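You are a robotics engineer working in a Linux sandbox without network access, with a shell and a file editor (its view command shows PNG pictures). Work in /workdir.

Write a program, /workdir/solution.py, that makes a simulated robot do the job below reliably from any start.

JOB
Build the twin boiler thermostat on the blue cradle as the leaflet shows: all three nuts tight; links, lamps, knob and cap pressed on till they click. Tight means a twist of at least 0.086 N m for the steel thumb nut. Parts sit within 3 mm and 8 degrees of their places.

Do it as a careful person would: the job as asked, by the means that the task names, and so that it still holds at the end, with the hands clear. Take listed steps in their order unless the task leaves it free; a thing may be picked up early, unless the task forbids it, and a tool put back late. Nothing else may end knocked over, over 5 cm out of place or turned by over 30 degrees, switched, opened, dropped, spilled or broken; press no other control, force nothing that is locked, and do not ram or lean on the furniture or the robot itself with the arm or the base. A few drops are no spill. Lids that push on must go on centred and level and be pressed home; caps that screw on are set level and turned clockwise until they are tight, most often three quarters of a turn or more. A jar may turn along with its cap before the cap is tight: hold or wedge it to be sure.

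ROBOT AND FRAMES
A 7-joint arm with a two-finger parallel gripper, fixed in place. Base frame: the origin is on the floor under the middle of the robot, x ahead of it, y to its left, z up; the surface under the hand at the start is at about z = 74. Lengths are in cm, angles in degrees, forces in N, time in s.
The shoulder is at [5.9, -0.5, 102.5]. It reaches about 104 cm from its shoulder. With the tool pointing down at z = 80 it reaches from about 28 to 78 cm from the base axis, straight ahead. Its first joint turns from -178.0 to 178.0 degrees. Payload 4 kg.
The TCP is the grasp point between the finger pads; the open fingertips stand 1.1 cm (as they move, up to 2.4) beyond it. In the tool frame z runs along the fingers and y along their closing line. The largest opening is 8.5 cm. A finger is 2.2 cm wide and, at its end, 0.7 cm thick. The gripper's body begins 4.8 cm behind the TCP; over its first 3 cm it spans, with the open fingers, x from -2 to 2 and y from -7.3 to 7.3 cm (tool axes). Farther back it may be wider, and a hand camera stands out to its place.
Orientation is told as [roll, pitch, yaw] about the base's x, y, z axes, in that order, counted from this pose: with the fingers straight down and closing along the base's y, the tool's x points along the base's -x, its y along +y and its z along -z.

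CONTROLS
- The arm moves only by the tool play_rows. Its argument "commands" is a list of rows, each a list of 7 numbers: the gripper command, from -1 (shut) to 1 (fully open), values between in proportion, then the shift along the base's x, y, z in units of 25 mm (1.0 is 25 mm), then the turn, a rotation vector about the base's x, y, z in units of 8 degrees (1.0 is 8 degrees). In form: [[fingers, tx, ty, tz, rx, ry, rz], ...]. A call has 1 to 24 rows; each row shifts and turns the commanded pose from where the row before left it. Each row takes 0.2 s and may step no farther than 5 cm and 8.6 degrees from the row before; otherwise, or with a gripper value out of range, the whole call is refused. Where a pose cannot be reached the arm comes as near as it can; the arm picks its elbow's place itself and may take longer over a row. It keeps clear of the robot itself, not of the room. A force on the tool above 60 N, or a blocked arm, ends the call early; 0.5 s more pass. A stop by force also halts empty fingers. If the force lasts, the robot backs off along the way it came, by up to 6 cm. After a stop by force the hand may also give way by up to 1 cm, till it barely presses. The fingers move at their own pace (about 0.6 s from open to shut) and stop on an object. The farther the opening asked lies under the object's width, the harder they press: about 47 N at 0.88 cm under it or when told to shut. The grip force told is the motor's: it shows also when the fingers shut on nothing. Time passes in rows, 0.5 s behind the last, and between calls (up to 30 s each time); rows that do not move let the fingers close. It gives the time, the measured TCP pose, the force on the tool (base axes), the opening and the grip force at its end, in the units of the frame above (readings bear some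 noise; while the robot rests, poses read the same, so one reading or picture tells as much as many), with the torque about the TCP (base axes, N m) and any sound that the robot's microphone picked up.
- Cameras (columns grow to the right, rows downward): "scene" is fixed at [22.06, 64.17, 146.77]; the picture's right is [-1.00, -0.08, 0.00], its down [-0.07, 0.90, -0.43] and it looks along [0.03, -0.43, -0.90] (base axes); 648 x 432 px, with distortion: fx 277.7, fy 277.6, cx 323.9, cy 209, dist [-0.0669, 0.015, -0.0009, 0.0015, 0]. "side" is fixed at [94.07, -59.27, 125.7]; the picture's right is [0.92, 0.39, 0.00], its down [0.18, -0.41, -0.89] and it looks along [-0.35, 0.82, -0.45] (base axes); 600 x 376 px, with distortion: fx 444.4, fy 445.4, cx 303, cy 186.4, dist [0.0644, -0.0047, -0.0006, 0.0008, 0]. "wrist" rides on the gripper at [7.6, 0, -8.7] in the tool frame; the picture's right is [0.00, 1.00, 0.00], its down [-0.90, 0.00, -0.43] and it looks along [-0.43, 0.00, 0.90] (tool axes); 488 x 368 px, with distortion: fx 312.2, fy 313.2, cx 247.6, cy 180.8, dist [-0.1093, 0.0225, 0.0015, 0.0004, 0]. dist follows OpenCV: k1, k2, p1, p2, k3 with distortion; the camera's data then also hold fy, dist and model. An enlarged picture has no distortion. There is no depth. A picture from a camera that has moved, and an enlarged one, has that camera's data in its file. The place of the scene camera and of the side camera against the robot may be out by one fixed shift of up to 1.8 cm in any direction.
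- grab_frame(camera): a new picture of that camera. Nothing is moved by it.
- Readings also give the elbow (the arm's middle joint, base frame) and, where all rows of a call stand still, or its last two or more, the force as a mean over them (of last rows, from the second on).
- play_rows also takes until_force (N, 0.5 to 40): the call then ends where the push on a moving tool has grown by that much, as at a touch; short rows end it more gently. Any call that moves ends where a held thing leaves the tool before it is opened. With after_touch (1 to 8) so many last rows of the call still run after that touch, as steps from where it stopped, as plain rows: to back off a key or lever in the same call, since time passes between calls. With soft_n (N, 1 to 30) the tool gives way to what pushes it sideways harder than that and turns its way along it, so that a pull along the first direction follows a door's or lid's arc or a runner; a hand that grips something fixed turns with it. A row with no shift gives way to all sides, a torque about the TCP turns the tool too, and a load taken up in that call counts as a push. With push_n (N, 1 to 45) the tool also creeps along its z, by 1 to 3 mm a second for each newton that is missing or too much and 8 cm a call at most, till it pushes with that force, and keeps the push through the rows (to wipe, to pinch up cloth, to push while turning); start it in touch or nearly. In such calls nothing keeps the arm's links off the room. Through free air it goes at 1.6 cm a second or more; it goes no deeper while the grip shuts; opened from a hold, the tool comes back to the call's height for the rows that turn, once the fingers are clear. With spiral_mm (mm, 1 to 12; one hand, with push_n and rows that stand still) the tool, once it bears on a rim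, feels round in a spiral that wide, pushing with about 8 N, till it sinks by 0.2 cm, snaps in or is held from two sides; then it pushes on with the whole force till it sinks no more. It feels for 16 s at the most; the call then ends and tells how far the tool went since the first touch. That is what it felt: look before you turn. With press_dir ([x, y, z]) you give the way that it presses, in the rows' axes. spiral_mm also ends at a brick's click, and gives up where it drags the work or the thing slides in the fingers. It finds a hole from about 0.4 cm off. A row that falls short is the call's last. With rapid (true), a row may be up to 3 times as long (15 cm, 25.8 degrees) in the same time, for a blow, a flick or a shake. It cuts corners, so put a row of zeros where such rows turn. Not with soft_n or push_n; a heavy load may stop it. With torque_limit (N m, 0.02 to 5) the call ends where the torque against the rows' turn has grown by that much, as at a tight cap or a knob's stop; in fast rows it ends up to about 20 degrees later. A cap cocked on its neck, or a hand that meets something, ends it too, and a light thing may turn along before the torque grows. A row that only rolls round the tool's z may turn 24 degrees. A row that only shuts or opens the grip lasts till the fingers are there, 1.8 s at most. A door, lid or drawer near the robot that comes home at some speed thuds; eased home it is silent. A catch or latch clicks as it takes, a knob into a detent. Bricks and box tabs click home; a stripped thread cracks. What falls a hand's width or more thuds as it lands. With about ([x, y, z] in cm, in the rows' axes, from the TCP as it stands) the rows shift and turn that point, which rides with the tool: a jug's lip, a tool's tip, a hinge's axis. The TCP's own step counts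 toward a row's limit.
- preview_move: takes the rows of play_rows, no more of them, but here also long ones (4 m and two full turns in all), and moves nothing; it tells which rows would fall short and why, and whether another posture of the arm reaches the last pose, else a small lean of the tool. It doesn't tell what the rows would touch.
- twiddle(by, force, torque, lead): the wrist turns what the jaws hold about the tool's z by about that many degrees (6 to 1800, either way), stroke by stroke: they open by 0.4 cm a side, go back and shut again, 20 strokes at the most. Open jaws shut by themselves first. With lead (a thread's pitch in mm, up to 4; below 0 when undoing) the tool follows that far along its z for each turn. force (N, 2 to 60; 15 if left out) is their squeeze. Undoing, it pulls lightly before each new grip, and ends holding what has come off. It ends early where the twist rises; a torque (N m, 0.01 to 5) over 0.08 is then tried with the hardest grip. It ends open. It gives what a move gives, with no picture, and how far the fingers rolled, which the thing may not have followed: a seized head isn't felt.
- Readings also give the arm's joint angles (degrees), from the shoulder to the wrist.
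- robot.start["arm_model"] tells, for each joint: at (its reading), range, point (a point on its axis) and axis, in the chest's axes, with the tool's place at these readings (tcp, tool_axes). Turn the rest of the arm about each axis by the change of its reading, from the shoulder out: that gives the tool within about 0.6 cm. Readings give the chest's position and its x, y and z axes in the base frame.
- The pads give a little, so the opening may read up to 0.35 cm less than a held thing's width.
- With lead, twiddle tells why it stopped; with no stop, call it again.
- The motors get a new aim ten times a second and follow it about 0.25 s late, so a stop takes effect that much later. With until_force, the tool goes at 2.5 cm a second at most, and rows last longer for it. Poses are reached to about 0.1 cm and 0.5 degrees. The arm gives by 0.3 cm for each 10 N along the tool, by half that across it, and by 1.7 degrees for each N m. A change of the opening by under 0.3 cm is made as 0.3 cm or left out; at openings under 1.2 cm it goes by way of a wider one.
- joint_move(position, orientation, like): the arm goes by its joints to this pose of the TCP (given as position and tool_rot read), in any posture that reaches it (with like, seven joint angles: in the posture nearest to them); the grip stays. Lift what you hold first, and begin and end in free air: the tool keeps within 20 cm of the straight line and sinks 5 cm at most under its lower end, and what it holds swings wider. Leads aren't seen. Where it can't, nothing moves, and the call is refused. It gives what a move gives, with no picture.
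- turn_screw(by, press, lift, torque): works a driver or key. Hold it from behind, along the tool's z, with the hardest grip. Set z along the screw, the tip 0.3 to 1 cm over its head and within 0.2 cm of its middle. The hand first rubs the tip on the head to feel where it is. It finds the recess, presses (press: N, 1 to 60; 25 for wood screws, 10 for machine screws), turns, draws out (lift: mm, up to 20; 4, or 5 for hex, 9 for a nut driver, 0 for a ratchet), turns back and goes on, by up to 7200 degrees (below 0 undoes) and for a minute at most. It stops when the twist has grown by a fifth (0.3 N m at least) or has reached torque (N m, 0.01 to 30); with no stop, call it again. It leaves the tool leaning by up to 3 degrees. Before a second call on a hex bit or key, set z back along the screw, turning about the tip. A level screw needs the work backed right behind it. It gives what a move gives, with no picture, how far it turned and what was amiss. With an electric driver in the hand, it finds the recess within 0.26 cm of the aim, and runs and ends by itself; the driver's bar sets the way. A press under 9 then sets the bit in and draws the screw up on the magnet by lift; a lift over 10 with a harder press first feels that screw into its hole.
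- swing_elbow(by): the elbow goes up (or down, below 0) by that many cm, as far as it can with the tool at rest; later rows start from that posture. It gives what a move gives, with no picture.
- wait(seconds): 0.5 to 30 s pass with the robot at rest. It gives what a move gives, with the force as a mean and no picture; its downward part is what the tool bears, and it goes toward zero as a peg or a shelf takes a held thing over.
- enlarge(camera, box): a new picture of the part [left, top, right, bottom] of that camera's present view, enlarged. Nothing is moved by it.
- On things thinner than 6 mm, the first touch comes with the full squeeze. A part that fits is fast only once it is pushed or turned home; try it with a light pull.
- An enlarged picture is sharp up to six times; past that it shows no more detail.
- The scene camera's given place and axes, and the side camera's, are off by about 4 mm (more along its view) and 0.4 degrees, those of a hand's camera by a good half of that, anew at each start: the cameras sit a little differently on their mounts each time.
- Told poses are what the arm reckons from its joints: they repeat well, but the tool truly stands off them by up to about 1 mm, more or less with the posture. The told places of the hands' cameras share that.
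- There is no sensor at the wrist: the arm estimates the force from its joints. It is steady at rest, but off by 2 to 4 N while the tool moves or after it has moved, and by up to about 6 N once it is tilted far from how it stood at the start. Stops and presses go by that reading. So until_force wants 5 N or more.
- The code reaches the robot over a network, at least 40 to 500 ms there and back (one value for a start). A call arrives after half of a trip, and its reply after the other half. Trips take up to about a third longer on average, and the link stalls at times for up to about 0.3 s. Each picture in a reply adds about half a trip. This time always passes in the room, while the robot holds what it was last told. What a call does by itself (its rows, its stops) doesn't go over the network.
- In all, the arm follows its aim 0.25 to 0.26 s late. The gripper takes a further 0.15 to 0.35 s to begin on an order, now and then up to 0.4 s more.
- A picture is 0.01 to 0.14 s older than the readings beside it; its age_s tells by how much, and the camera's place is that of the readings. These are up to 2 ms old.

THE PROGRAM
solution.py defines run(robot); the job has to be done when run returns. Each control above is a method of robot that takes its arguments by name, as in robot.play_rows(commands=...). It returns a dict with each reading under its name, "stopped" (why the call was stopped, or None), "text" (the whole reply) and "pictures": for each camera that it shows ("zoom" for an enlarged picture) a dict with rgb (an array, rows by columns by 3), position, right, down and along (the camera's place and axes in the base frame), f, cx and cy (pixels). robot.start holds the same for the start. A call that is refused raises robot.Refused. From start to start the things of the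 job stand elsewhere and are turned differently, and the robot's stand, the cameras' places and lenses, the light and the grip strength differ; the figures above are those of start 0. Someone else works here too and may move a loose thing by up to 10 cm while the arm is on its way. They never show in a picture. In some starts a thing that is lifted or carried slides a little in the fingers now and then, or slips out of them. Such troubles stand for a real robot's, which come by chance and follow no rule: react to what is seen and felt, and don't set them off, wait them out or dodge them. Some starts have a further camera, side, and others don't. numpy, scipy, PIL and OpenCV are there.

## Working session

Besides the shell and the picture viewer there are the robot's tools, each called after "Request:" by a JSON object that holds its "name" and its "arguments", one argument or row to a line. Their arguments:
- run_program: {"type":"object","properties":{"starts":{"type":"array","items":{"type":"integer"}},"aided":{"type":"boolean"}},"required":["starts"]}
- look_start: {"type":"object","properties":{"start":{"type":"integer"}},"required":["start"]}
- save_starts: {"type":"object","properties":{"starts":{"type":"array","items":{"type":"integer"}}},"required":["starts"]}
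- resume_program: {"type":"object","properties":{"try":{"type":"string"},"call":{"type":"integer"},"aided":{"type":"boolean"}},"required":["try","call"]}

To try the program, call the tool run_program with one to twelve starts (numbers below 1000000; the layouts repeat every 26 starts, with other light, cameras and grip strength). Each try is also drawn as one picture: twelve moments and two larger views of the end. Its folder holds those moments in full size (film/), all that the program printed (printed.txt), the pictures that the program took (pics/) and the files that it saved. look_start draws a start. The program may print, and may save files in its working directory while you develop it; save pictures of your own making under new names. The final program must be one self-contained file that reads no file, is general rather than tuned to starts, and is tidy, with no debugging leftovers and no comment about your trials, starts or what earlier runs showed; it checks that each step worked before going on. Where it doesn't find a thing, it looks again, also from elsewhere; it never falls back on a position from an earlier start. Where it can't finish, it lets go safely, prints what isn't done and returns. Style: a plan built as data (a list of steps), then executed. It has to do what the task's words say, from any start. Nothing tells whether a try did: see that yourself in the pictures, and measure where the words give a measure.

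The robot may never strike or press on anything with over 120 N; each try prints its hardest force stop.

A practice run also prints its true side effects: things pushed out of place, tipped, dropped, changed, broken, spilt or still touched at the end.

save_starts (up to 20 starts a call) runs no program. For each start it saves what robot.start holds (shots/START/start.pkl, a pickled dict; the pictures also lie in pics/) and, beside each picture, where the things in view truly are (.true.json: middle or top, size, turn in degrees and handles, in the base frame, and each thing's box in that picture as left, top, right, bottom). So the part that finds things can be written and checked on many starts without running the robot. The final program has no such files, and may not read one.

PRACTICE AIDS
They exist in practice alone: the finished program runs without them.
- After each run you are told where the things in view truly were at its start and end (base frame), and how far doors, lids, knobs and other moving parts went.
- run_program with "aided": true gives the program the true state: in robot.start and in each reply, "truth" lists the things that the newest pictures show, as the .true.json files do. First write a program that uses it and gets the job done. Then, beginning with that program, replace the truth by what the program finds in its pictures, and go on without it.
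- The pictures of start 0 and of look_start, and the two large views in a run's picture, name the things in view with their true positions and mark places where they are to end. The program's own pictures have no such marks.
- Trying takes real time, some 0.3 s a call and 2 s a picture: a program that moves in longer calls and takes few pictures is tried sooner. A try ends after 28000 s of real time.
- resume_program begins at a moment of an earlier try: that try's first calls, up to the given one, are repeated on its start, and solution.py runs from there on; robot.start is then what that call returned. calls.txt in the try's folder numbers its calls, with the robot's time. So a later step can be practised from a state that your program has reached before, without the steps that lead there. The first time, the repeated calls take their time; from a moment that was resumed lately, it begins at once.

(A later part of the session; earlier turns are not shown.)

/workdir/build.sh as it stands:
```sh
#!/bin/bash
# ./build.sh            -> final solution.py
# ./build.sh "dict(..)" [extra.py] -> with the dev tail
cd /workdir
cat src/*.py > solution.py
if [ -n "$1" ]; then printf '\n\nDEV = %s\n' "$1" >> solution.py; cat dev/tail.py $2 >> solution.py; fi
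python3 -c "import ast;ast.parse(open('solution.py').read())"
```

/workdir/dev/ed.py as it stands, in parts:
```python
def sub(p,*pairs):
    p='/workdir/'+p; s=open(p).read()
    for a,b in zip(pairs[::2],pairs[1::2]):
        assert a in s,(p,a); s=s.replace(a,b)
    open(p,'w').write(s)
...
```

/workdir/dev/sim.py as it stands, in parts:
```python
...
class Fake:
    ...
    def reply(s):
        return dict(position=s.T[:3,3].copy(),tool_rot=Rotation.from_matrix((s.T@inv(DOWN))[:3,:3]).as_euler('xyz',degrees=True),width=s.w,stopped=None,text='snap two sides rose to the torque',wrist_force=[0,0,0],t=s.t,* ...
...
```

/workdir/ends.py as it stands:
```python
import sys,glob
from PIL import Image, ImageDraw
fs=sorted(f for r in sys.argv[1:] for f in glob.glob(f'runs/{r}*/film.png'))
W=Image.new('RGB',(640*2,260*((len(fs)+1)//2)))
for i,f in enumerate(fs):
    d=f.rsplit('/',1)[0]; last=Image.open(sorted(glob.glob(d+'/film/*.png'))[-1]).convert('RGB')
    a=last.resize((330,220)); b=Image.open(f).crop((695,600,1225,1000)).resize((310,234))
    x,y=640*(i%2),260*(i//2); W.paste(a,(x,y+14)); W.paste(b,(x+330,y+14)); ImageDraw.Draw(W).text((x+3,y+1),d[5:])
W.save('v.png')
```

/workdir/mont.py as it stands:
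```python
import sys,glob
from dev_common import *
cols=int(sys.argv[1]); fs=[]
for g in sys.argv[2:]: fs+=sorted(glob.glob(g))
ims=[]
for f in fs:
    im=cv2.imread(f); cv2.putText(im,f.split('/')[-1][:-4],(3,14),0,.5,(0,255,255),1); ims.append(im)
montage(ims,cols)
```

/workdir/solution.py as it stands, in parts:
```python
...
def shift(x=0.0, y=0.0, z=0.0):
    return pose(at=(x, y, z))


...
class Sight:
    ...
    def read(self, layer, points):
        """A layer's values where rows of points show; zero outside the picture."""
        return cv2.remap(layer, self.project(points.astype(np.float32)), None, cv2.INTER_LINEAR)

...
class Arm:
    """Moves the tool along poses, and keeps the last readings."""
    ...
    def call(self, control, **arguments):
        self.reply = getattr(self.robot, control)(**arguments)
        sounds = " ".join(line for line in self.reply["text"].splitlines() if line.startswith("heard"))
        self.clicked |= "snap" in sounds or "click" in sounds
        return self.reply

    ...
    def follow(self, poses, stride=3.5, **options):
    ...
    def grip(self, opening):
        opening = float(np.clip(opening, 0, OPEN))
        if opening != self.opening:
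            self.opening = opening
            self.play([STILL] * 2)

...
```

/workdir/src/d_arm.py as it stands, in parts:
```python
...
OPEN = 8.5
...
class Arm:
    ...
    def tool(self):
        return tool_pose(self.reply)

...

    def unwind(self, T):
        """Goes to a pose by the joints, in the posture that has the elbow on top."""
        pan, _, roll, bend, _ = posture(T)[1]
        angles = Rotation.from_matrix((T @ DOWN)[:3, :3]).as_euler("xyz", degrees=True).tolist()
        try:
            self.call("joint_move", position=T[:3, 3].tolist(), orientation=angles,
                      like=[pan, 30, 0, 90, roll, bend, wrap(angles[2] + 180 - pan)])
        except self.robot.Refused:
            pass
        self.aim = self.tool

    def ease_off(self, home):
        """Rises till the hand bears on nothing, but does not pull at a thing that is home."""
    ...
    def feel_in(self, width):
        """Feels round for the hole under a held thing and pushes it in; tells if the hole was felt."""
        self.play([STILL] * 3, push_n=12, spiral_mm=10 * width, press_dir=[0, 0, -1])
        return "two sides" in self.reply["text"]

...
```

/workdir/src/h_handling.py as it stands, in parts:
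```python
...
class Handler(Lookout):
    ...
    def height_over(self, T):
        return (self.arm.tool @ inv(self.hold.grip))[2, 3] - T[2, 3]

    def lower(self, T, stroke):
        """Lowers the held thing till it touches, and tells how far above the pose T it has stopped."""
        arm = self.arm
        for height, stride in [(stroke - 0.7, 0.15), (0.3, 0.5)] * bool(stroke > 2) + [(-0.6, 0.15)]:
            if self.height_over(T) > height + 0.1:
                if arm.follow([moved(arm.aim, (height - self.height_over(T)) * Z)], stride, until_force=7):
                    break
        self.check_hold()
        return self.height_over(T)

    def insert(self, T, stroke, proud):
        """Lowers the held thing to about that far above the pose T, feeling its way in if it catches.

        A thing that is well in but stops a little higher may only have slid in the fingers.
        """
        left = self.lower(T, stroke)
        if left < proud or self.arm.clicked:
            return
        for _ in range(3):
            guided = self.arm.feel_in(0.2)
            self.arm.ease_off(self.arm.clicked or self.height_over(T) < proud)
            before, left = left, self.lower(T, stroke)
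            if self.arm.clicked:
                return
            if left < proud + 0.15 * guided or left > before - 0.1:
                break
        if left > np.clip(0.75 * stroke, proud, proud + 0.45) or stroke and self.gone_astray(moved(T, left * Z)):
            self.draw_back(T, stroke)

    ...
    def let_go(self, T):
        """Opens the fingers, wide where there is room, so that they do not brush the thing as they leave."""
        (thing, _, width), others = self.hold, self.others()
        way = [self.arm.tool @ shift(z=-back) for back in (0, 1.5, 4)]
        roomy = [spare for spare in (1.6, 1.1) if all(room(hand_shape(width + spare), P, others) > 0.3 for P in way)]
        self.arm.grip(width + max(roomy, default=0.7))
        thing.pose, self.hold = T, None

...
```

```bash
cd /workdir; ls runs/067_start71 | head; ls runs/067_start71/pics | sed -n '370,420p'; sed -n 105,146p src/b1_parts.py; cat runs/067_start71/pics/194_zoom.json 2>/dev/null | head -40; sed -n 1,80p src/b2_kinds.py
```

```text
calls.txt
film
film.png
pics
printed.txt
solution.py
                 [mark(apply(level, circle(0.38, 2.052, sides=14)), X)])


def terminal_shape():
    pins = [rod("brass", [(0.2, 1.0), (0.2, 2.49), (0.11, 2.6)], (0, 0.7 * s), 14) for s in BOTH]
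    ports = [mark(apply(shift(0.708 * s, y, 0.99) @ turn(Y, 90), circle(0.25, 0, sides=14)), s * X)
             for s in BOTH for y in (-1.1, 0, 1.1)]
    return Shape([block("white", 0.708, 1.806, (0, 1.8), 0.1)] + pins,
                 ports + [mark(circle(0.186, 1.8, (0, 1.5 * s), 14)) for s in BOTH])


def thermostat_shape(colour, stem):
    return Shape([block(colour, 1.7, 2.1, (0, 2.2), 0.11), block("steel", 1.5, 2.15, (2.2, 2.6), 0.04),
                  rod("copper", [(0.18, -4.95), (0.295, -4.8), (0.295, 0.1)], sides=16)] + stem)


def hood_shape():
    holes = [(-8.2, 0.51), (-5.7, 0.29), (-2.9, 0.38), (2.9, 0.568), (5.7, 0.29), (8.2, 0.51)]
    label = [(-3.9, -2.9, 1.7), (3.9, -2.9, 1.7), (3.9, -2.9, 3.87), (-3.9, -2.9, 3.87)]
    rings = [rod(colour, [(1.14, 5.58), (1.14, 5.602)], (x, 0)) for colour, x in (("green", -8.2), ("red", 8.2))]
    mouth = [(9.9, 2.6, 0), (-9.9, 2.6, 0), (-9.9, -2.6, 0), (9.9, -2.6, 0)]
    return Shape([block("white", 10.2, 2.9, (0, 5.6))] + rings,
                 [mark(circle(r, 5.602, (x, 0))) for x, r in holes] + [mark(label, -Y), mark(mouth, -Z)])


def lamp_shape(colour):
    return Shape([rod(colour, [(0.747, 0.33), (0.747, 1.19), (0.502, 1.44)]), rod("steel", [(0.75, 0), (0.75, 0.33)]),
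                  rod("black", [(0.385, -1.07), (0.486, -0.97), (0.486, 0.1)])], [mark(circle(0.502, 1.44))])


def link_shape():
    def rectangle(x, y, z, along=0.0):
        return [(x, along + y, z), (-x, along + y, z), (-x, along - y, z), (x, along - y, z)]

    return Shape([loft("orange", [(0, 0.54, 1.3), (1.47, 0.54, 1.3), (1.53, 0.48, 1.24)])],
                 [seam(rectangle(0.54, 1.3, 0.913))] + [mark(rectangle(0.22, 0.22, 0, 0.7 * s), -Z) for s in BOTH])


SHAPES = {
    "bench": Shape([block("bench", 60, (0, 68.4), (-3, 0))]),
    "back board": Shape([block("white", 60, (68.4, 80), (0, 55))]),
    "cradle": cradle_shape(), "rack": rack_shape(), "tray": tray_shape(), "leaflet": leaflet_shape(),
{"position": [46.21, 37.46, 93.84], "right": [-0.7022, -0.7119, 0.0029], "down": [-0.6041, 0.598, 0.5267], "along": [-0.3768, 0.3682, -0.85], "f": 1286.9, "cx": 210.8, "cy": -1.9, "age_s": 0.096}

# A pinch closes along an axis of the thing, at that width, on a face or a line. The face is the
# ranges of x, y and z that the pads may touch. Without an axis it closes from any side.
# A toll makes it a second choice.
Pinch = namedtuple("Pinch", "axis width face toll")


def pinch(axis, width, xs=0.0, ys=0.0, zs=0.0, toll=0.0):
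    return Pinch(axis, width, np.array([r if np.ndim(r) else (-r, r) for r in (xs, ys, zs)], float), toll)


def thermostat_pinches(stem):
    return [pinch(Y, 4.25, xs=1.5, zs=(0.2, 2.6)), pinch(X, 3.4, ys=1.9, zs=(0.2, 2.1)), stem]


# The fold is how often a thing looks the same in a turn about its z; a round thing has 0.
# Decks are the heights on it at which other things may lie. A dial is round, but keeps its turn.
# Turned over, a thing looks plainly different, or "nearly" or "wholly" alike but does not fit so,
# or is "the same".
Kind = namedtuple("Kind", "count fold pinches decks dial turned_over", defaults=[(), (), False, None])
KINDS = {
    "bench": Kind(1, 1, decks=[0.0]), "cradle": Kind(1, 2, decks=[0.8, 6.2]), "tray": Kind(1, 2, decks=[0.4]),
    "rack": Kind(1, 1, decks=[6.18]), "leaflet": Kind(1, 1),
    "hood": Kind(1, 1, [pinch(Y, 5.8, xs=10, zs=(0, 5.6)), pinch(Z, 5.6, 10, 2.9, (2.8, 2.8))], [5.6]),
    "plate": Kind(1, 2, [pinch(Y, 5.78, xs=10, zs=(0, 0.97)), pinch(Z, 0.97, 4.5, 2.88, (0.49, 0.49)),
                         pinch(None, 0.71, zs=(2.4, 4.3), toll=4)], [0.97]),
    "control": Kind(1, 2, thermostat_pinches(pinch(None, 0.6, zs=(3.5, 5.9))), [2.6]),
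    "limiter": Kind(1, 2, thermostat_pinches(pinch(None, 1.0, zs=(2.6, 5.4))), [2.6]),
    "bar": Kind(1, 2, [pinch(Y, 2.0, xs=4.4, zs=(0, 0.79)), pinch(Z, 0.79, 4.4, 1.0, (0.4, 0.4))], [0.79],
                turned_over="the same"),
    "sleeve": Kind(2, 6, [pinch(Y, 1.72, xs=0.5, zs=(5.2, 6.05)), pinch(None, 1.18, zs=(0.2, 5.2))]),
    "knob": Kind(1, 0, [pinch(None, 2.38, zs=(0.25, 1.77)), pinch(None, 3.6, zs=(0, 0.25))], dial=True),
    "link": Kind(2, 2, [pinch(Y, 2.6, xs=0.55, zs=(0, 1.47)), pinch(X, 1.11, ys=1.3, zs=(0, 1.47))], [1.53],
                 turned_over="nearly"),
    "terminal": Kind(2, 2, [pinch(Y, 3.61, xs=0.6, zs=(0.1, 1.7)), pinch(X, 1.42, ys=1.7, zs=(0.1, 1.7))], [1.8]),
    "gland": Kind(2, 1, [pinch(Y, 2.98, xs=0.15, zs=(0, 2.0)), pinch(X, 2.7, (0.7, 0.7), 0.4, (0.6, 1.4)),
                         pinch(Z, 2.0, (-0.1, 0.95), 0.55, (1.0, 1.0))], [2.0], turned_over="the same"),
    "green lamp": Kind(1, 0, [pinch(None, 1.49, zs=(0.1, 1.19))]),
    "red lamp": Kind(1, 0, [pinch(None, 1.49, zs=(0.1, 1.19))]),
    "cap": Kind(1, 0, [pinch(None, 1.77, zs=(0, 1.62))], turned_over="nearly"),
    "nut": Kind(3, 0, [pinch(None, 1.58, zs=(0.04, 0.94))], turned_over="wholly"),
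}
RACK_HOLES = {"green lamp": [(-12, 6.18)], "red lamp": [(-8, 6.18)], "sleeve": [(-3.6, 0.98), (0.8, 0.98)],
              "control": [(5.8, 6.18), (11.6, 6.18)], "limiter": [(5.8, 6.18), (11.6, 6.18)]}


class Thing:
    def __init__(self, name, at):
        self.name, self.kind, self.shape, self.pose = name, KINDS[name], SHAPES[name], at
        self.built_in = self.examined = self.tumbled = self.pardoned = False
        self.refusals = self.turnings = 0
        self.shunned, self.put_down, self.dragged_from = [], [], []

    @property
    def middle(self):
        return apply(self.pose, self.shape.middle)

    @property
    def decks(self):
        """The heights at which something may lie on this thing; a small, loose one bears nothing."""
        return [self.pose[2, 3] + z for z in self.kind.decks if self.built_in or self.shape.radius > 8]


def bodies(things, without=()):
    """The shapes and poses of what stands on the bench (always the first of the things) and of its back board."""
    board = [(SHAPES["back board"], bench.pose) for bench in things[:1]]
    return [(thing.shape, thing.pose) for thing in things[1:] if thing not in without] + board


def inland(points, things):
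    """How far points lie inside the edges of the bench."""
    bench = things[0]
    points = apply(inv(bench.pose), points)
    return np.minimum(points - bench.shape.low, bench.shape.high - points)[..., :2].min(-1)


@functools.lru_cache(maxsize=None)
def mass_centre(name):
    solids = SHAPES[name].solids
```

```bash
cd /workdir; for n in 191 192 193 194 206 207 208; do cat runs/067_start71/pics/${n}_zoom.json | cut -c1-60; echo; done; cat src/*.py > solution.py; cat >> solution.py <<'E'


def run(robot):
    def show(tag, r):
        print(tag, r['t'], r['position'], r['tool_rot'], 'F', r['wrist_force'], 'w', r['width'], r['grip_force'], [l for l in r['text'].split('\n') if l.startswith('heard')])
    show('start', robot.start)
    arm = Arm(robot)
    robot.enlarge(camera='wrist', box=[150, 150, 340, 300])
    arm.opening = 2.6 - 0.9
    show('wait', arm.call('wait', seconds=0.5))
    arm.grip(2.6 + 1.1); show('open', arm.reply)
    robot.enlarge(camera='wrist', box=[150, 150, 340, 300])
    for k in range(4):
        arm.follow([arm.aim @ shift(z=-0.5)]); show('up', arm.reply)
        robot.enlarge(camera='wrist', box=[150, 150, 340, 300])
E
```

```text
{"position": [46.21, 37.46, 93.84], "right": [-0.7022, -0.71

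{"position": [46.49, 36.9, 98.0], "right": [-0.7024, -0.7118

{"position": [46.45, 36.9, 98.0], "right": [-0.7021, -0.712,

{"position": [46.46, 36.9, 98.01], "right": [-0.7021, -0.712
cat: runs/067_start71/pics/191_zoom.json: No such file or directory
cat: runs/067_start71/pics/192_zoom.json: No such file or directory
cat: runs/067_start71/pics/193_zoom.json: No such file or directory
```

Request:
{"name": "resume_program", "arguments": {
  "try": "067_start71",
  "call": 177
}}

```text
start 71: the program ran to its end; ended at 324 s after 12 calls; force stops 0; side effects: none; picture: runs/068_start71/film.png
truly, at the start (base frame, cm): back plate middle [7.4, 65.5, 77.7], turned 62.0 degrees; brass immersion sleeve middle [19.4, 43.6, 77.0], turned 135.0 degrees; brass immersion sleeve middle [23.2, 76.4, 77.0], turned 125.0 degrees; control thermostat middle [37.0, 24.0, 75.7], turned 99.0 degrees; safety limiter middle [36.9, 35.4, 75.7], turned 86.0 degrees; clamp bar middle [27.7, 36.1, 74.4], turned 39.0 degrees; terminal block middle [61.2, 22.8, 75.7], turned -55.0 degrees; cable gland middle [67.3, 14.0, 75.4], turned -55.0 degrees; terminal block middle [64.1, 18.7, 75.7], turned -55.0 degrees; cable gland middle [70.5, 9.5, 75.4], turned -55.0 degrees; housing hood middle [83.2, 37.4, 76.8], turned -147.0 degrees; link plug middle [55.9, 19.1, 75.1], turned -55.0 degrees; link plug middle [58.7, 15.0, 75.1], turned -55.0 degrees; steel thumb nut middle [52.9, 15.2, 74.9], turned -55.0 degrees; steel thumb nut middle [56.0, 10.6, 74.9], turned -55.0 degrees; steel thumb nut middle [59.2, 6.1, 74.9], turned -55.0 degrees
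truly, at the end (base frame, cm): back plate middle [45.3, 38.2, 83.9], turned 135.0 degrees; brass immersion sleeve middle [43.2, 40.3, 79.0], turned -165.0 degrees; brass immersion sleeve middle [47.3, 36.0, 79.0], turned 15.0 degrees; control thermostat middle [37.0, 24.0, 75.7], turned 99.0 degrees; safety limiter middle [36.9, 35.4, 75.7], turned 86.0 degrees; clamp bar middle [27.7, 36.1, 74.4], turned 39.0 degrees; terminal block middle [40.0, 43.5, 82.5], turned 135.0 degrees; cable gland middle [38.3, 45.2, 82.2], turned 135.0 degrees; terminal block middle [50.6, 32.8, 82.5], turned -45.0 degrees; cable gland middle [52.3, 31.2, 82.2], turned -45.0 degrees; housing hood middle [83.2, 37.4, 76.8], turned -147.0 degrees; link plug middle [40.0, 43.5, 83.8], turned -45.0 degrees; link plug middle [58.7, 15.0, 75.1], turned -55.0 degrees; steel thumb nut middle [52.9, 15.2, 74.9], turned -55.0 degrees; steel thumb nut middle [56.0, 10.6, 74.9], turned -55.0 degrees; steel thumb nut middle [59.2, 6.1, 74.9], turned -55.0 degrees
start 317.7 [40.18, 43.37, 85.43] [-0.1, -6.4, 135.4] F [1.0, 0.8, 3.5] w 2.6 37.4 []
wait 318.9 [40.18, 43.37, 85.43] [-0.1, -6.4, 135.5] F [1.1, 0.9, 3.4] w 2.6 37.5 []
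open 320.2 [40.13, 43.3, 85.24] [-0.1, -6.4, 135.4] F [0.6, 1.0, 1.5] w 3.72 0.2 []
up 321.1 [40.11, 43.29, 85.79] [-0.1, -6.4, 135.5] F [0.6, 0.6, -0.9] w 3.72 0.1 []
up 322.0 [40.19, 43.2, 86.26] [-0.1, -6.3, 135.4] F [0.6, 1.2, -0.8] w 3.72 0.0 []
up 322.9 [40.16, 43.22, 86.76] [-0.1, -6.4, 135.5] F [0.4, 0.6, -1.1] w 3.72 0.1 []
up 323.8 [40.26, 43.19, 87.32] [-0.2, -6.4, 135.4] F [0.5, 0.9, -0.9] w 3.72 0.1 []
```

```bash
cd /workdir; ls runs/068_start71/pics | tail -14; python3 mont.py 3 $(ls runs/068_start71/pics/*zoom.png | tail -6) runs/067_start71/pics/194_zoom.png runs/067_start71/pics/206_zoom.png runs/067_start71/pics/207_zoom.png; grep -n "def fingertip" -A8 src/*.py
```

```text
205_zoom.json
205_zoom.png
208_zoom.json
208_zoom.png
210_zoom.json
210_zoom.png
212_zoom.json
212_zoom.png
214_zoom.json
214_zoom.png
216_zoom.json
216_zoom.png
src/b1_parts.py:14:def fingertip(opening):
src/b1_parts.py-15-    """How far the fingertips stand beyond the TCP."""
src/b1_parts.py-16-    return np.sqrt(5.75 ** 2 - (opening / 2 - 0.57) ** 2) - 3.37
src/b1_parts.py-17-
src/b1_parts.py-18-
src/b1_parts.py-19-def pads(opening):
src/b1_parts.py-20-    tip = fingertip(opening)
src/b1_parts.py-21-    arc = [(0.61 + 0.49 * np.cos(a), tip - 0.49 + 0.49 * np.sin(a)) for a in np.radians(range(0, 91, 30))]
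src/b1_parts.py-22-    face = [(-1.1, tip - 3.75)] + [(-x, z) for x, z in arc] + arc[::-1] + [(1.1, tip - 3.75)]
```

View /workdir/v.png

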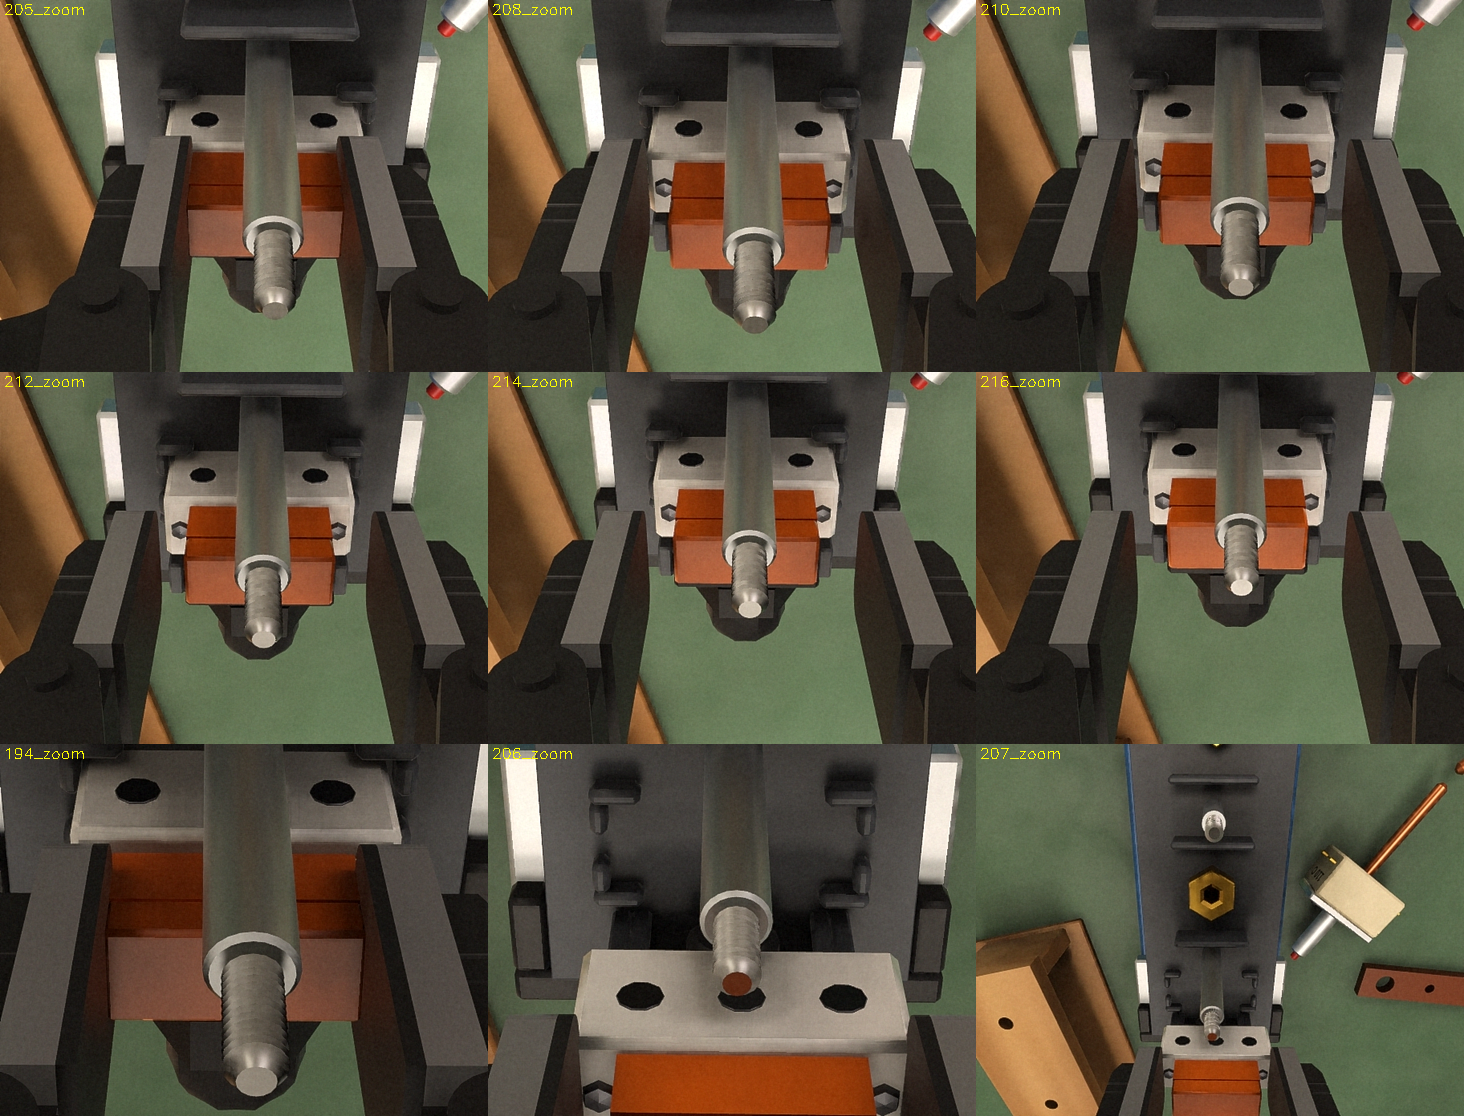

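```bash
cd /workdir; cat src/*.py > solution.py; cat >> solution.py <<'E'


def run(robot):
    def show(tag, r):
        print(tag, r['t'], r['position'], r['tool_rot'], 'F', r['wrist_force'], 'w', r['width'], r['grip_force'], [l for l in r['text'].split('\n') if l.startswith('heard')])
    show('start', robot.start)
    arm = Arm(robot)
    arm.opening = 2.6 - 0.9
    arm.grip(2.6 + 0.7); show('open', arm.reply)
    robot.enlarge(camera='wrist', box=[150, 150, 340, 300])
    arm.follow([arm.tool @ shift(z=-5)], stride=1.5); show('up', arm.reply)
    robot.enlarge(camera='wrist', box=[150, 150, 340, 300])
E
```

```text
(no output)
```

Request:
{"name": "resume_program", "arguments": {
  "try": "067_start71",
  "call": 177
}}

```text
start 71: the program ran to its end; ended at 321 s after 4 calls; force stops 0; side effects: tw block0 is still touched; picture: runs/069_start71/film.png
truly, at the start (base frame, cm): back plate middle [7.4, 65.5, 77.7], turned 62.0 degrees; brass immersion sleeve middle [19.4, 43.6, 77.0], turned 135.0 degrees; brass immersion sleeve middle [23.2, 76.4, 77.0], turned 125.0 degrees; control thermostat middle [37.0, 24.0, 75.7], turned 99.0 degrees; safety limiter middle [36.9, 35.4, 75.7], turned 86.0 degrees; clamp bar middle [27.7, 36.1, 74.4], turned 39.0 degrees; terminal block middle [61.2, 22.8, 75.7], turned -55.0 degrees; cable gland middle [67.3, 14.0, 75.4], turned -55.0 degrees; terminal block middle [64.1, 18.7, 75.7], turned -55.0 degrees; cable gland middle [70.5, 9.5, 75.4], turned -55.0 degrees; housing hood middle [83.2, 37.4, 76.8], turned -147.0 degrees; link plug middle [55.9, 19.1, 75.1], turned -55.0 degrees; link plug middle [58.7, 15.0, 75.1], turned -55.0 degrees; steel thumb nut middle [52.9, 15.2,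 74.9], turned -55.0 degrees; steel thumb nut middle [56.0, 10.6, 74.9], turned -55.0 degrees; steel thumb nut middle [59.2, 6.1, 74.9], turned -55.0 degrees
truly, at the end (base frame, cm): back plate middle [45.3, 38.2, 83.9], turned 135.0 degrees; brass immersion sleeve middle [43.2, 40.3, 79.0], turned -165.0 degrees; brass immersion sleeve middle [47.3, 36.0, 79.0], turned 15.0 degrees; control thermostat middle [37.0, 24.0, 75.7], turned 99.0 degrees; safety limiter middle [36.9, 35.4, 75.7], turned 86.0 degrees; clamp bar middle [27.7, 36.1, 74.4], turned 39.0 degrees; terminal block middle [40.3, 43.0, 87.4], turned 135.0 degrees; cable gland middle [38.2, 45.2, 82.2], turned 135.0 degrees; terminal block middle [50.6, 32.8, 82.5], turned -45.0 degrees; cable gland middle [52.3, 31.2, 82.2], turned -45.0 degrees; housing hood middle [83.2, 37.4, 76.8], turned -147.0 degrees; link plug middle [40.3, 43.0, 88.6], turned -45.0 degrees; link plug middle [58.7, 15.0, 75.1], turned -55.0 degrees; steel thumb nut middle [52.9, 15.2, 74.9], turned -55.0 degrees; steel thumb nut middle [56.0, 10.6, 74.9], turned -55.0 degrees; steel thumb nut middle [59.2, 6.1, 74.9], turned -55.0 degrees
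start 317.7 [40.18, 43.37, 85.43] [-0.1, -6.4, 135.4] F [1.0, 0.8, 3.5] w 2.6 37.4 []
open 319.0 [40.15, 43.3, 85.3] [-0.1, -6.3, 135.5] F [1.1, 0.8, 1.8] w 3.43 2.4 []
up 320.6 [40.46, 42.85, 90.19] [0.0, -6.3, 135.4] F [0.4, 0.0, -2.0] w 3.43 2.3 []
```

```bash
cd /workdir; grep -n "clicked" src/*.py; cat dev/ed.py; python3 - <<'E'
import glob,re,collections
c=collections.Counter(); ex=[]
for f in sorted(glob.glob('runs/0[4-6]*/log.txt')):
    prev=None
    for l in open(f):
        m=re.search(r'#(\d+) play (\d+) .* w ([\d.]+) ([-\d.]+) j3',l)
        if not m: continue
        n,w,g=int(m[2]),float(m[3]),float(m[4])
        if prev and n==2 and prev[1]>10 and w>prev[0]+0.3:
            c[round(g,1)]+=1
            if g>0.4: ex.append((f,m[1],prev,w,g))
        prev=(w,g)
print(sorted(c.items())); 
for e in ex[:30]: print(e)
E
```

```text
src/a_geometry.py:5:feel. A step counts as done once its part is seen in place, has clicked, or has been turned tight.
src/d_arm.py:69:        self.aim, self.opening, self.clicked = self.tool, OPEN, False
src/d_arm.py:88:        self.clicked |= "snap" in sounds or "click" in sounds
src/d_arm.py:177:        floor, earlier, self.clicked = self.tool[2, 3] - depth - 0.5, self.clicked, False
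src/d_arm.py:182:            if (self.clicked or push > force or self.tool[2, 3] < floor
src/d_arm.py:185:        self.ease_off(self.clicked)
src/d_arm.py:186:        self.clicked |= earlier
src/h_handling.py:182:        if left < proud or self.arm.clicked:
src/h_handling.py:186:            self.arm.ease_off(self.arm.clicked or self.height_over(T) < proud)
src/h_handling.py:188:            if self.arm.clicked:
src/i_builder.py:22:        arm.clicked = False
src/i_builder.py:24:        if step.finish == "press" and not arm.clicked:
src/i_builder.py:26:            if not arm.clicked and self.height_over(T) > 0.5:
src/i_builder.py:52:        if not arm.clicked:
src/i_builder.py:133:        self.arm.clicked = False
def sub(p,*pairs):
    p='/workdir/'+p; s=open(p).read()
    for a,b in zip(pairs[::2],pairs[1::2]):
        assert a in s,(p,a); s=s.replace(a,b)
    open(p,'w').write(s)
def between(p,a,b,new):
    p='/workdir/'+p; s=open(p).read(); i=s.index(a); j=s.index(b,i) if b else len(s); open(p,'w').write(s[:i]+new+s[j:])
[(0.0, 228), (0.1, 247), (0.2, 27), (0.3, 1), (0.6, 1)]
('runs/062_start66/log.txt', '771', (1.8, 43.3), 2.48, 0.6)
```

```bash
cd /workdir; python3 - <<'E'
exec(open('/workdir/dev/ed.py').read())
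sub('src/d_arm.py',
 "self.aim, self.opening, self.clicked = self.tool, OPEN, False", "self.aim, self.opening, self.clicks = self.tool, OPEN, 0",
 '''self.clicked |= "snap" in sounds or "click" in sounds''', '''self.clicks += "snap" in sounds or "click" in sounds''',
 "floor, earlier, self.clicked = self.tool[2, 3] - depth - 0.5, self.clicked, False", "floor, clicks = self.tool[2, 3] - depth - 0.5, self.clicks",
 "if (self.clicked or push > force", "if (self.clicks > clicks or push > force",
 "        self.ease_off(self.clicked)\n        self.clicked |= earlier\n", "        self.ease_off(self.clicks > clicks)\n",
 '''    def unwind(self, T):''', '''    def release(self, opening):
        """Opens the fingers, and a little wider if they have caught on something that lay beyond their tips."""
        self.grip(opening)
        if self.reply["grip_force"] > 0.6 and self.width > self.opening:
            self.grip(self.width + 0.7)

    def unwind(self, T):''')
sub('src/h_handling.py',
 '''        left = self.lower(T, stroke)
        if left < proud or self.arm.clicked:
            return
''', '''        arm, clicks = self.arm, self.arm.clicks
        left = self.lower(T, stroke)
        if left < proud or arm.clicks > clicks:
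            return
''',
 '''            guided = self.arm.feel_in(0.2)
            self.arm.ease_off(self.arm.clicked or self.height_over(T) < proud)
''', '''            guided = arm.feel_in(0.2)
            arm.ease_off(arm.clicks > clicks or self.height_over(T) < proud)
''',
 "            if self.arm.clicked:\n", "            if arm.clicks > clicks:\n",
 "self.arm.grip(width + max(roomy, default=0.7))", "self.arm.release(width + max(roomy, default=0.7))")
sub('src/i_builder.py',
 '''        arm = self.arm
        arm.clicked = False
''', '''        arm, clicks = self.arm, self.arm.clicks
''',
 '''if step.finish == "press" and not arm.clicked:''', '''if step.finish == "press" and arm.clicks == clicks:''',
 "if not arm.clicked and self.height_over(T) > 0.5:", "if arm.clicks == clicks and self.height_over(T) > 0.5:",
 "        if not arm.clicked:\n", "        if not arm.clicks:\n",
 "self.arm.clicked = False", "self.arm.clicks = 0")
E
grep -n "clicked\|clicks" src/*.py; grep -n clicked dev/tail.py; ./build.sh; awk 'length>120' solution.py; cp solution.py dev/solution_070.py
```

```text
src/a_geometry.py:5:feel. A step counts as done once its part is seen in place, has clicked, or has been turned tight.
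src/d_arm.py:69:        self.aim, self.opening, self.clicks = self.tool, OPEN, 0
src/d_arm.py:88:        self.clicks += "snap" in sounds or "click" in sounds
src/d_arm.py:182:        """Comes down by about that depth and pushes straight and ever harder, up to that force, till it clicks."""
src/d_arm.py:183:        floor, clicks = self.tool[2, 3] - depth - 0.5, self.clicks
src/d_arm.py:188:            if (self.clicks > clicks or push > force or self.tool[2, 3] < floor
src/d_arm.py:191:        self.ease_off(self.clicks > clicks)
src/h_handling.py:181:        arm, clicks = self.arm, self.arm.clicks
src/h_handling.py:183:        if left < proud or arm.clicks > clicks:
src/h_handling.py:187:            arm.ease_off(arm.clicks > clicks or self.height_over(T) < proud)
src/h_handling.py:189:            if arm.clicks > clicks:
src/i_builder.py:21:        arm, clicks = self.arm, self.arm.clicks
src/i_builder.py:23:        if step.finish == "press" and arm.clicks == clicks:
src/i_builder.py:25:            if arm.clicks == clicks and self.height_over(T) > 0.5:
src/i_builder.py:51:        if not arm.clicks:
src/i_builder.py:132:        self.arm.clicks = 0
```

```bash
cd /workdir; cat src/*.py > solution.py; cat >> solution.py <<'E'


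def run(robot):
    def show(tag, r):
        print(tag, r['t'], r['position'], r['tool_rot'], 'F', r['wrist_force'], 'w', r['width'], r['grip_force'])
    arm = Arm(robot)
    arm.opening = 2.6 - 0.9
    arm.release(2.6 + 0.7); show('open', arm.reply)
    arm.follow([arm.tool @ shift(z=-5)], stride=1.5); show('up', arm.reply)
E
python3 ends.py 067
```

```text
(no output)
```

Request:
{"name": "resume_program", "arguments": {
  "try": "067_start71",
  "call": 177
}}

```text
start 71: the program ran to its end; ended at 322 s after 3 calls; force stops 0; side effects: none; picture: runs/070_start71/film.png
truly, at the start (base frame, cm): back plate middle [7.4, 65.5, 77.7], turned 62.0 degrees; brass immersion sleeve middle [19.4, 43.6, 77.0], turned 135.0 degrees; brass immersion sleeve middle [23.2, 76.4, 77.0], turned 125.0 degrees; control thermostat middle [37.0, 24.0, 75.7], turned 99.0 degrees; safety limiter middle [36.9, 35.4, 75.7], turned 86.0 degrees; clamp bar middle [27.7, 36.1, 74.4], turned 39.0 degrees; terminal block middle [61.2, 22.8, 75.7], turned -55.0 degrees; cable gland middle [67.3, 14.0, 75.4], turned -55.0 degrees; terminal block middle [64.1, 18.7, 75.7], turned -55.0 degrees; cable gland middle [70.5, 9.5, 75.4], turned -55.0 degrees; housing hood middle [83.2, 37.4, 76.8], turned -147.0 degrees; link plug middle [55.9, 19.1, 75.1], turned -55.0 degrees; link plug middle [58.7, 15.0, 75.1], turned -55.0 degrees; steel thumb nut middle [52.9, 15.2, 74.9], turned -55.0 degrees; steel thumb nut middle [56.0, 10.6, 74.9], turned -55.0 degrees; steel thumb nut middle [59.2, 6.1, 74.9], turned -55.0 degrees
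truly, at the end (base frame, cm): back plate middle [45.3, 38.2, 83.9], turned 135.0 degrees; brass immersion sleeve middle [43.2, 40.3, 79.0], turned -165.0 degrees; brass immersion sleeve middle [47.3, 36.0, 79.0], turned 15.0 degrees; control thermostat middle [37.0, 24.0, 75.7], turned 99.0 degrees; safety limiter middle [36.9, 35.4, 75.7], turned 86.0 degrees; clamp bar middle [27.7, 36.1, 74.4], turned 39.0 degrees; terminal block middle [40.0, 43.5, 82.5], turned 135.0 degrees; cable gland middle [38.3, 45.2, 82.2], turned 135.0 degrees; terminal block middle [50.6, 32.8, 82.5], turned -45.0 degrees; cable gland middle [52.3, 31.2, 82.2], turned -45.0 degrees; housing hood middle [83.2, 37.4, 76.8], turned -147.0 degrees; link plug middle [40.0, 43.5, 83.8], turned -45.0 degrees; link plug middle [58.7, 15.0, 75.1], turned -55.0 degrees; steel thumb nut middle [52.9, 15.2, 74.9], turned -55.0 degrees; steel thumb nut middle [56.0, 10.6, 74.9], turned -55.0 degrees; steel thumb nut middle [59.2, 6.1, 74.9], turned -55.0 degrees
open 320.4 [40.1, 43.3, 85.28] [-0.1, -6.3, 135.5] F [-0.1, 1.0, -0.1] w 4.07 0.2
up 321.8 [40.39, 42.88, 90.14] [0.1, -6.3, 135.4] F [0.0, 1.1, -1.1] w 4.07 0.1
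```

View /workdir/v.png

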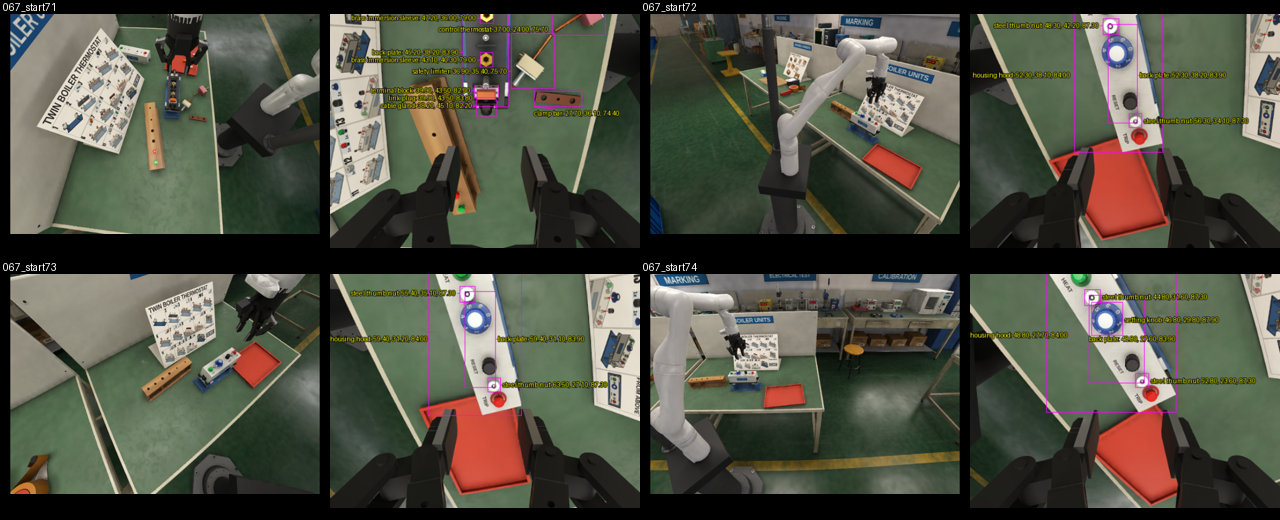

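```bash
cd /workdir; ./build.sh; cmp solution.py dev/solution_070.py
```

```text
(no output)
```

Request:
{"name": "run_program", "arguments": {
  "starts": [75,76,77,78]
}}

```text
start 75: the program ran to its end; ended at 1750 s after 746 calls; force stops 0; side effects: none; picture: runs/071_start75/film.png
truly, at the start (base frame, cm): back plate middle [23.6, 56.3, 77.7], turned 136.0 degrees; brass immersion sleeve middle [52.5, 42.1, 77.0], turned 86.0 degrees; brass immersion sleeve middle [50.1, 54.4, 77.0], turned 137.0 degrees; control thermostat middle [47.2, 23.3, 75.7], turned 172.0 degrees; safety limiter middle [43.2, 38.2, 76.1], turned -131.0 degrees; clamp bar middle [49.3, 18.8, 74.4], turned -7.0 degrees; terminal block middle [65.6, 14.5, 75.7], turned -48.0 degrees; cable gland middle [72.8, 6.6, 75.4], turned -48.0 degrees; terminal block middle [69.0, 10.8, 75.7], turned -48.0 degrees; cable gland middle [76.5, 2.5, 75.4], turned -48.0 degrees; housing hood middle [84.5, 22.9, 76.8], turned -81.0 degrees; link plug middle [60.8, 10.1, 75.1], turned -48.0 degrees; link plug middle [64.2, 6.4, 75.1], turned -48.0 degrees; steel thumb nut middle [58.3, 5.9, 74.9], turned -48.0 degrees; steel thumb nut middle [62.0, 1.8, 74.9], turned -48.0 degrees; steel thumb nut middle [65.7, -2.3, 74.9], turned -48.0 degrees
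truly, at the end (base frame, cm): back plate middle [55.9, 27.6, 83.9], turned 135.0 degrees; brass immersion sleeve middle [53.9, 29.8, 79.0], turned 134.0 degrees; brass immersion sleeve middle [58.0, 25.6, 79.0], turned -165.0 degrees; control thermostat middle [53.9, 29.8, 82.6], turned -44.0 degrees; safety limiter middle [58.0, 25.6, 82.5], turned -46.0 degrees; clamp bar middle [55.9, 27.6, 85.1], turned -45.0 degrees; terminal block middle [50.6, 33.0, 82.5], turned -45.0 degrees; cable gland middle [48.9, 34.7, 82.2], turned 135.0 degrees; terminal block middle [61.2, 22.3, 82.5], turned -45.0 degrees; cable gland middle [62.9, 20.7, 82.2], turned -45.0 degrees; housing hood middle [55.9, 27.7, 84.0], turned -45.0 degrees; link plug middle [50.6, 33.0, 83.7], turned -45.0 degrees; link plug middle [61.2, 22.3, 83.8], turned -45.0 degrees; steel thumb nut middle [55.9, 27.6, 86.0], turned -142.0 degrees; steel thumb nut middle [51.9, 31.6, 87.3], turned -114.0 degrees; steel thumb nut middle [59.9, 23.6, 87.3], turned -54.0 degrees

start 76: the program ran to its end; ended at 1863 s after 790 calls; force stops 0; side effects: none; picture: runs/071_start76/film.png
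truly, at the start (base frame, cm): back plate middle [29.7, 51.3, 77.7], turned 143.0 degrees; brass immersion sleeve middle [15.0, 70.4, 77.0], turned -70.0 degrees; brass immersion sleeve middle [17.4, 53.8, 77.0], turned 42.0 degrees; control thermostat middle [49.3, 49.0, 76.5], turned 59.0 degrees; safety limiter middle [56.3, 53.5, 75.7], turned 96.0 degrees; clamp bar middle [39.2, 38.2, 74.4], turned -152.0 degrees; terminal block middle [60.6, 30.8, 75.7], turned -48.0 degrees; cable gland middle [67.7, 22.8, 75.4], turned -48.0 degrees; terminal block middle [63.9, 27.1, 75.7], turned -48.0 degrees; cable gland middle [71.4, 18.7, 75.4], turned -48.0 degrees; housing hood middle [72.5, 45.3, 76.8], turned 142.0 degrees; link plug middle [55.8, 26.5, 75.1], turned -48.0 degrees; link plug middle [59.1, 22.8, 75.1], turned -48.0 degrees; steel thumb nut middle [53.3, 22.2, 74.9], turned -48.0 degrees; steel thumb nut middle [56.9, 18.1, 74.9], turned -48.0 degrees; steel thumb nut middle [60.6, 14.0, 74.9], turned -48.0 degrees
truly, at the end (base frame, cm): back plate middle [52.4, 45.3, 83.9], turned 135.0 degrees; brass immersion sleeve middle [54.5, 43.3, 79.0], turned -164.0 degrees; brass immersion sleeve middle [50.4, 47.4, 79.0], turned 74.0 degrees; control thermostat middle [50.4, 47.4, 82.6], turned 135.0 degrees; safety limiter middle [54.5, 43.3, 82.5], turned 135.0 degrees; clamp bar middle [52.4, 45.3, 85.1], turned 136.0 degrees; terminal block middle [47.0, 50.6, 82.5], turned 135.0 degrees; cable gland middle [45.3, 52.3, 82.2], turned 135.0 degrees; terminal block middle [57.6, 40.0, 82.5], turned -45.0 degrees; cable gland middle [59.4, 38.3, 82.2], turned -45.0 degrees; housing hood middle [52.4, 45.4, 84.0], turned -45.0 degrees; link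 plug middle [47.0, 50.6, 83.8], turned -45.0 degrees; link plug middle [57.6, 40.0, 83.8], turned 135.0 degrees; steel thumb nut middle [52.4, 45.3, 86.0], turned 79.0 degrees; steel thumb nut middle [48.4, 49.3, 87.3], turned 61.0 degrees; steel thumb nut middle [56.4, 41.2, 87.3], turned -114.0 degrees
left gland: the fingers did not close on the gland as they should
right link: the link does not go into its place

start 77: the program ran to its end; ended at 532 s after 339 calls; force stops 0; side effects: none; picture: runs/071_start77/film.png
truly, at the start (base frame, cm): back plate middle [29.3, 46.9, 77.7], turned 135.0 degrees; brass immersion sleeve middle [46.2, 47.6, 77.0], turned -70.0 degrees; brass immersion sleeve middle [40.6, 49.1, 77.0], turned -33.0 degrees; control thermostat middle [54.9, 35.2, 75.7], turned 6.0 degrees; safety limiter middle [47.0, 36.3, 76.1], turned 74.0 degrees; clamp bar middle [41.4, 29.3, 74.4], turned 145.0 degrees; terminal block middle [70.5, 25.2, 75.7], turned -42.0 degrees; cable gland middle [78.4, 18.0, 75.4], turned -42.0 degrees; terminal block middle [74.2, 21.8, 75.7], turned -42.0 degrees; cable gland middle [82.5, 14.4, 75.4], turned -42.0 degrees; housing hood middle [93.7, 30.3, 76.8], turned -141.0 degrees; link plug middle [66.1, 20.3, 75.1], turned -42.0 degrees; link plug middle [69.8, 17.0, 75.1], turned -42.0 degrees; steel thumb nut middle [64.1, 15.9, 74.9], turned -42.0 degrees; steel thumb nut middle [68.2, 12.2, 74.9], turned -42.0 degrees; steel thumb nut middle [72.3, 8.5, 74.9], turned -42.0 degrees
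truly, at the end (base frame, cm): back plate middle [29.3, 46.9, 77.7], turned 135.0 degrees; brass immersion sleeve middle [46.2, 47.6, 77.0], turned -70.0 degrees; brass immersion sleeve middle [40.6, 49.1, 77.0], turned -33.0 degrees; control thermostat middle [54.9, 35.2, 75.7], turned 6.0 degrees; safety limiter middle [47.0, 36.3, 76.1], turned 74.0 degrees; clamp bar middle [41.4, 29.3, 74.4], turned 145.0 degrees; terminal block middle [70.5, 25.2, 75.7], turned -42.0 degrees; cable gland middle [78.4, 18.0, 75.4], turned -42.0 degrees; terminal block middle [74.2, 21.8, 75.7], turned -42.0 degrees; cable gland middle [82.5, 14.4, 75.4], turned -42.0 degrees; housing hood middle [93.7, 30.3, 76.8], turned -141.0 degrees; link plug middle [66.1, 20.3, 75.1], turned -42.0 degrees; link plug middle [69.8, 17.0, 75.1], turned -42.0 degrees; steel thumb nut middle [64.1, 15.9, 74.9], turned -42.0 degrees; steel thumb nut middle [68.2, 12.2, 74.9], turned -42.0 degrees; steel thumb nut middle [72.3, 8.5, 74.9], turned -42.0 degrees
back plate: the cradle is not to be seen
back plate: the cradle is not to be seen
back plate: the cradle is not to be seen
back plate: the cradle is not to be seen
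back plate: the cradle is not to be seen
back plate: the cradle is not to be seen
back plate: the cradle is not to be seen
back plate: the cradle is not to be seen
back plate: the cradle is not to be seen
back plate: the cradle is not to be seen
back plate: the cradle is not to be seen
back plate: the cradle is not to be seen
Not done: back plate, left sleeve, right sleeve, left gland, right gland, left terminal block, right terminal block, left link, right link, control thermostat, safety limiter, clamp bar, middle nut, hood, left nut, right nut, green lamp, red lamp, knob, reset cap

start 78: the program ran to its end; ended at 1464 s after 739 calls; force stops 0; side effects: none; picture: runs/071_start78/film.png
truly, at the start (base frame, cm): back plate middle [29.0, 36.9, 77.7], turned 128.0 degrees; brass immersion sleeve middle [59.4, 25.0, 77.8], turned -51.0 degrees; brass immersion sleeve middle [33.6, 43.7, 77.0], turned -80.0 degrees; control thermostat middle [47.4, 21.1, 75.7], turned -171.0 degrees; safety limiter middle [67.5, 4.8, 76.1], turned 144.0 degrees; clamp bar middle [49.1, 62.2, 74.4], turned 39.0 degrees; terminal block middle [71.3, 8.1, 75.7], turned -44.0 degrees; cable gland middle [79.0, 0.7, 75.4], turned -44.0 degrees; terminal block middle [74.9, 4.6, 75.7], turned -44.0 degrees; cable gland middle [83.0, -3.1, 75.4], turned -44.0 degrees; housing hood middle [96.3, 16.9, 76.8], turned -55.0 degrees; link plug middle [67.3, 2.8, 75.1], turned -36.0 degrees; link plug middle [70.4, -0.1, 75.1], turned -44.0 degrees; steel thumb nut middle [64.6, -1.0, 74.9], turned -44.0 degrees; steel thumb nut middle [68.6, -4.8, 74.9], turned -44.0 degrees; steel thumb nut middle [72.6, -8.6, 74.9], turned -44.0 degrees
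truly, at the end (base frame, cm): back plate middle [59.3, 24.0, 83.9], turned 135.0 degrees; brass immersion sleeve middle [57.4, 26.1, 79.0], turned 15.0 degrees; brass immersion sleeve middle [61.5, 22.0, 79.0], turned -46.0 degrees; control thermostat middle [57.4, 26.2, 82.6], turned -45.0 degrees; safety limiter middle [61.4, 22.0, 82.5], turned 134.0 degrees; clamp bar middle [59.4, 24.0, 85.1], turned -46.0 degrees; terminal block middle [54.0, 29.4, 82.5], turned -45.0 degrees; cable gland middle [52.3, 31.0, 82.2], turned 135.0 degrees; terminal block middle [64.6, 18.8, 82.5], turned 135.0 degrees; cable gland middle [66.3, 17.0, 82.2], turned -45.0 degrees; housing hood middle [59.3, 24.1, 84.0], turned -45.0 degrees; link plug middle [54.0, 29.4, 83.8], turned 135.0 degrees; link plug middle [64.6, 18.8, 83.8], turned 134.0 degrees; steel thumb nut middle [59.3, 24.0, 86.0], turned -145.0 degrees; steel thumb nut middle [55.3, 28.1, 87.3], turned -53.0 degrees; steel thumb nut middle [63.4, 20.0, 87.3], turned -120.0 degrees
```

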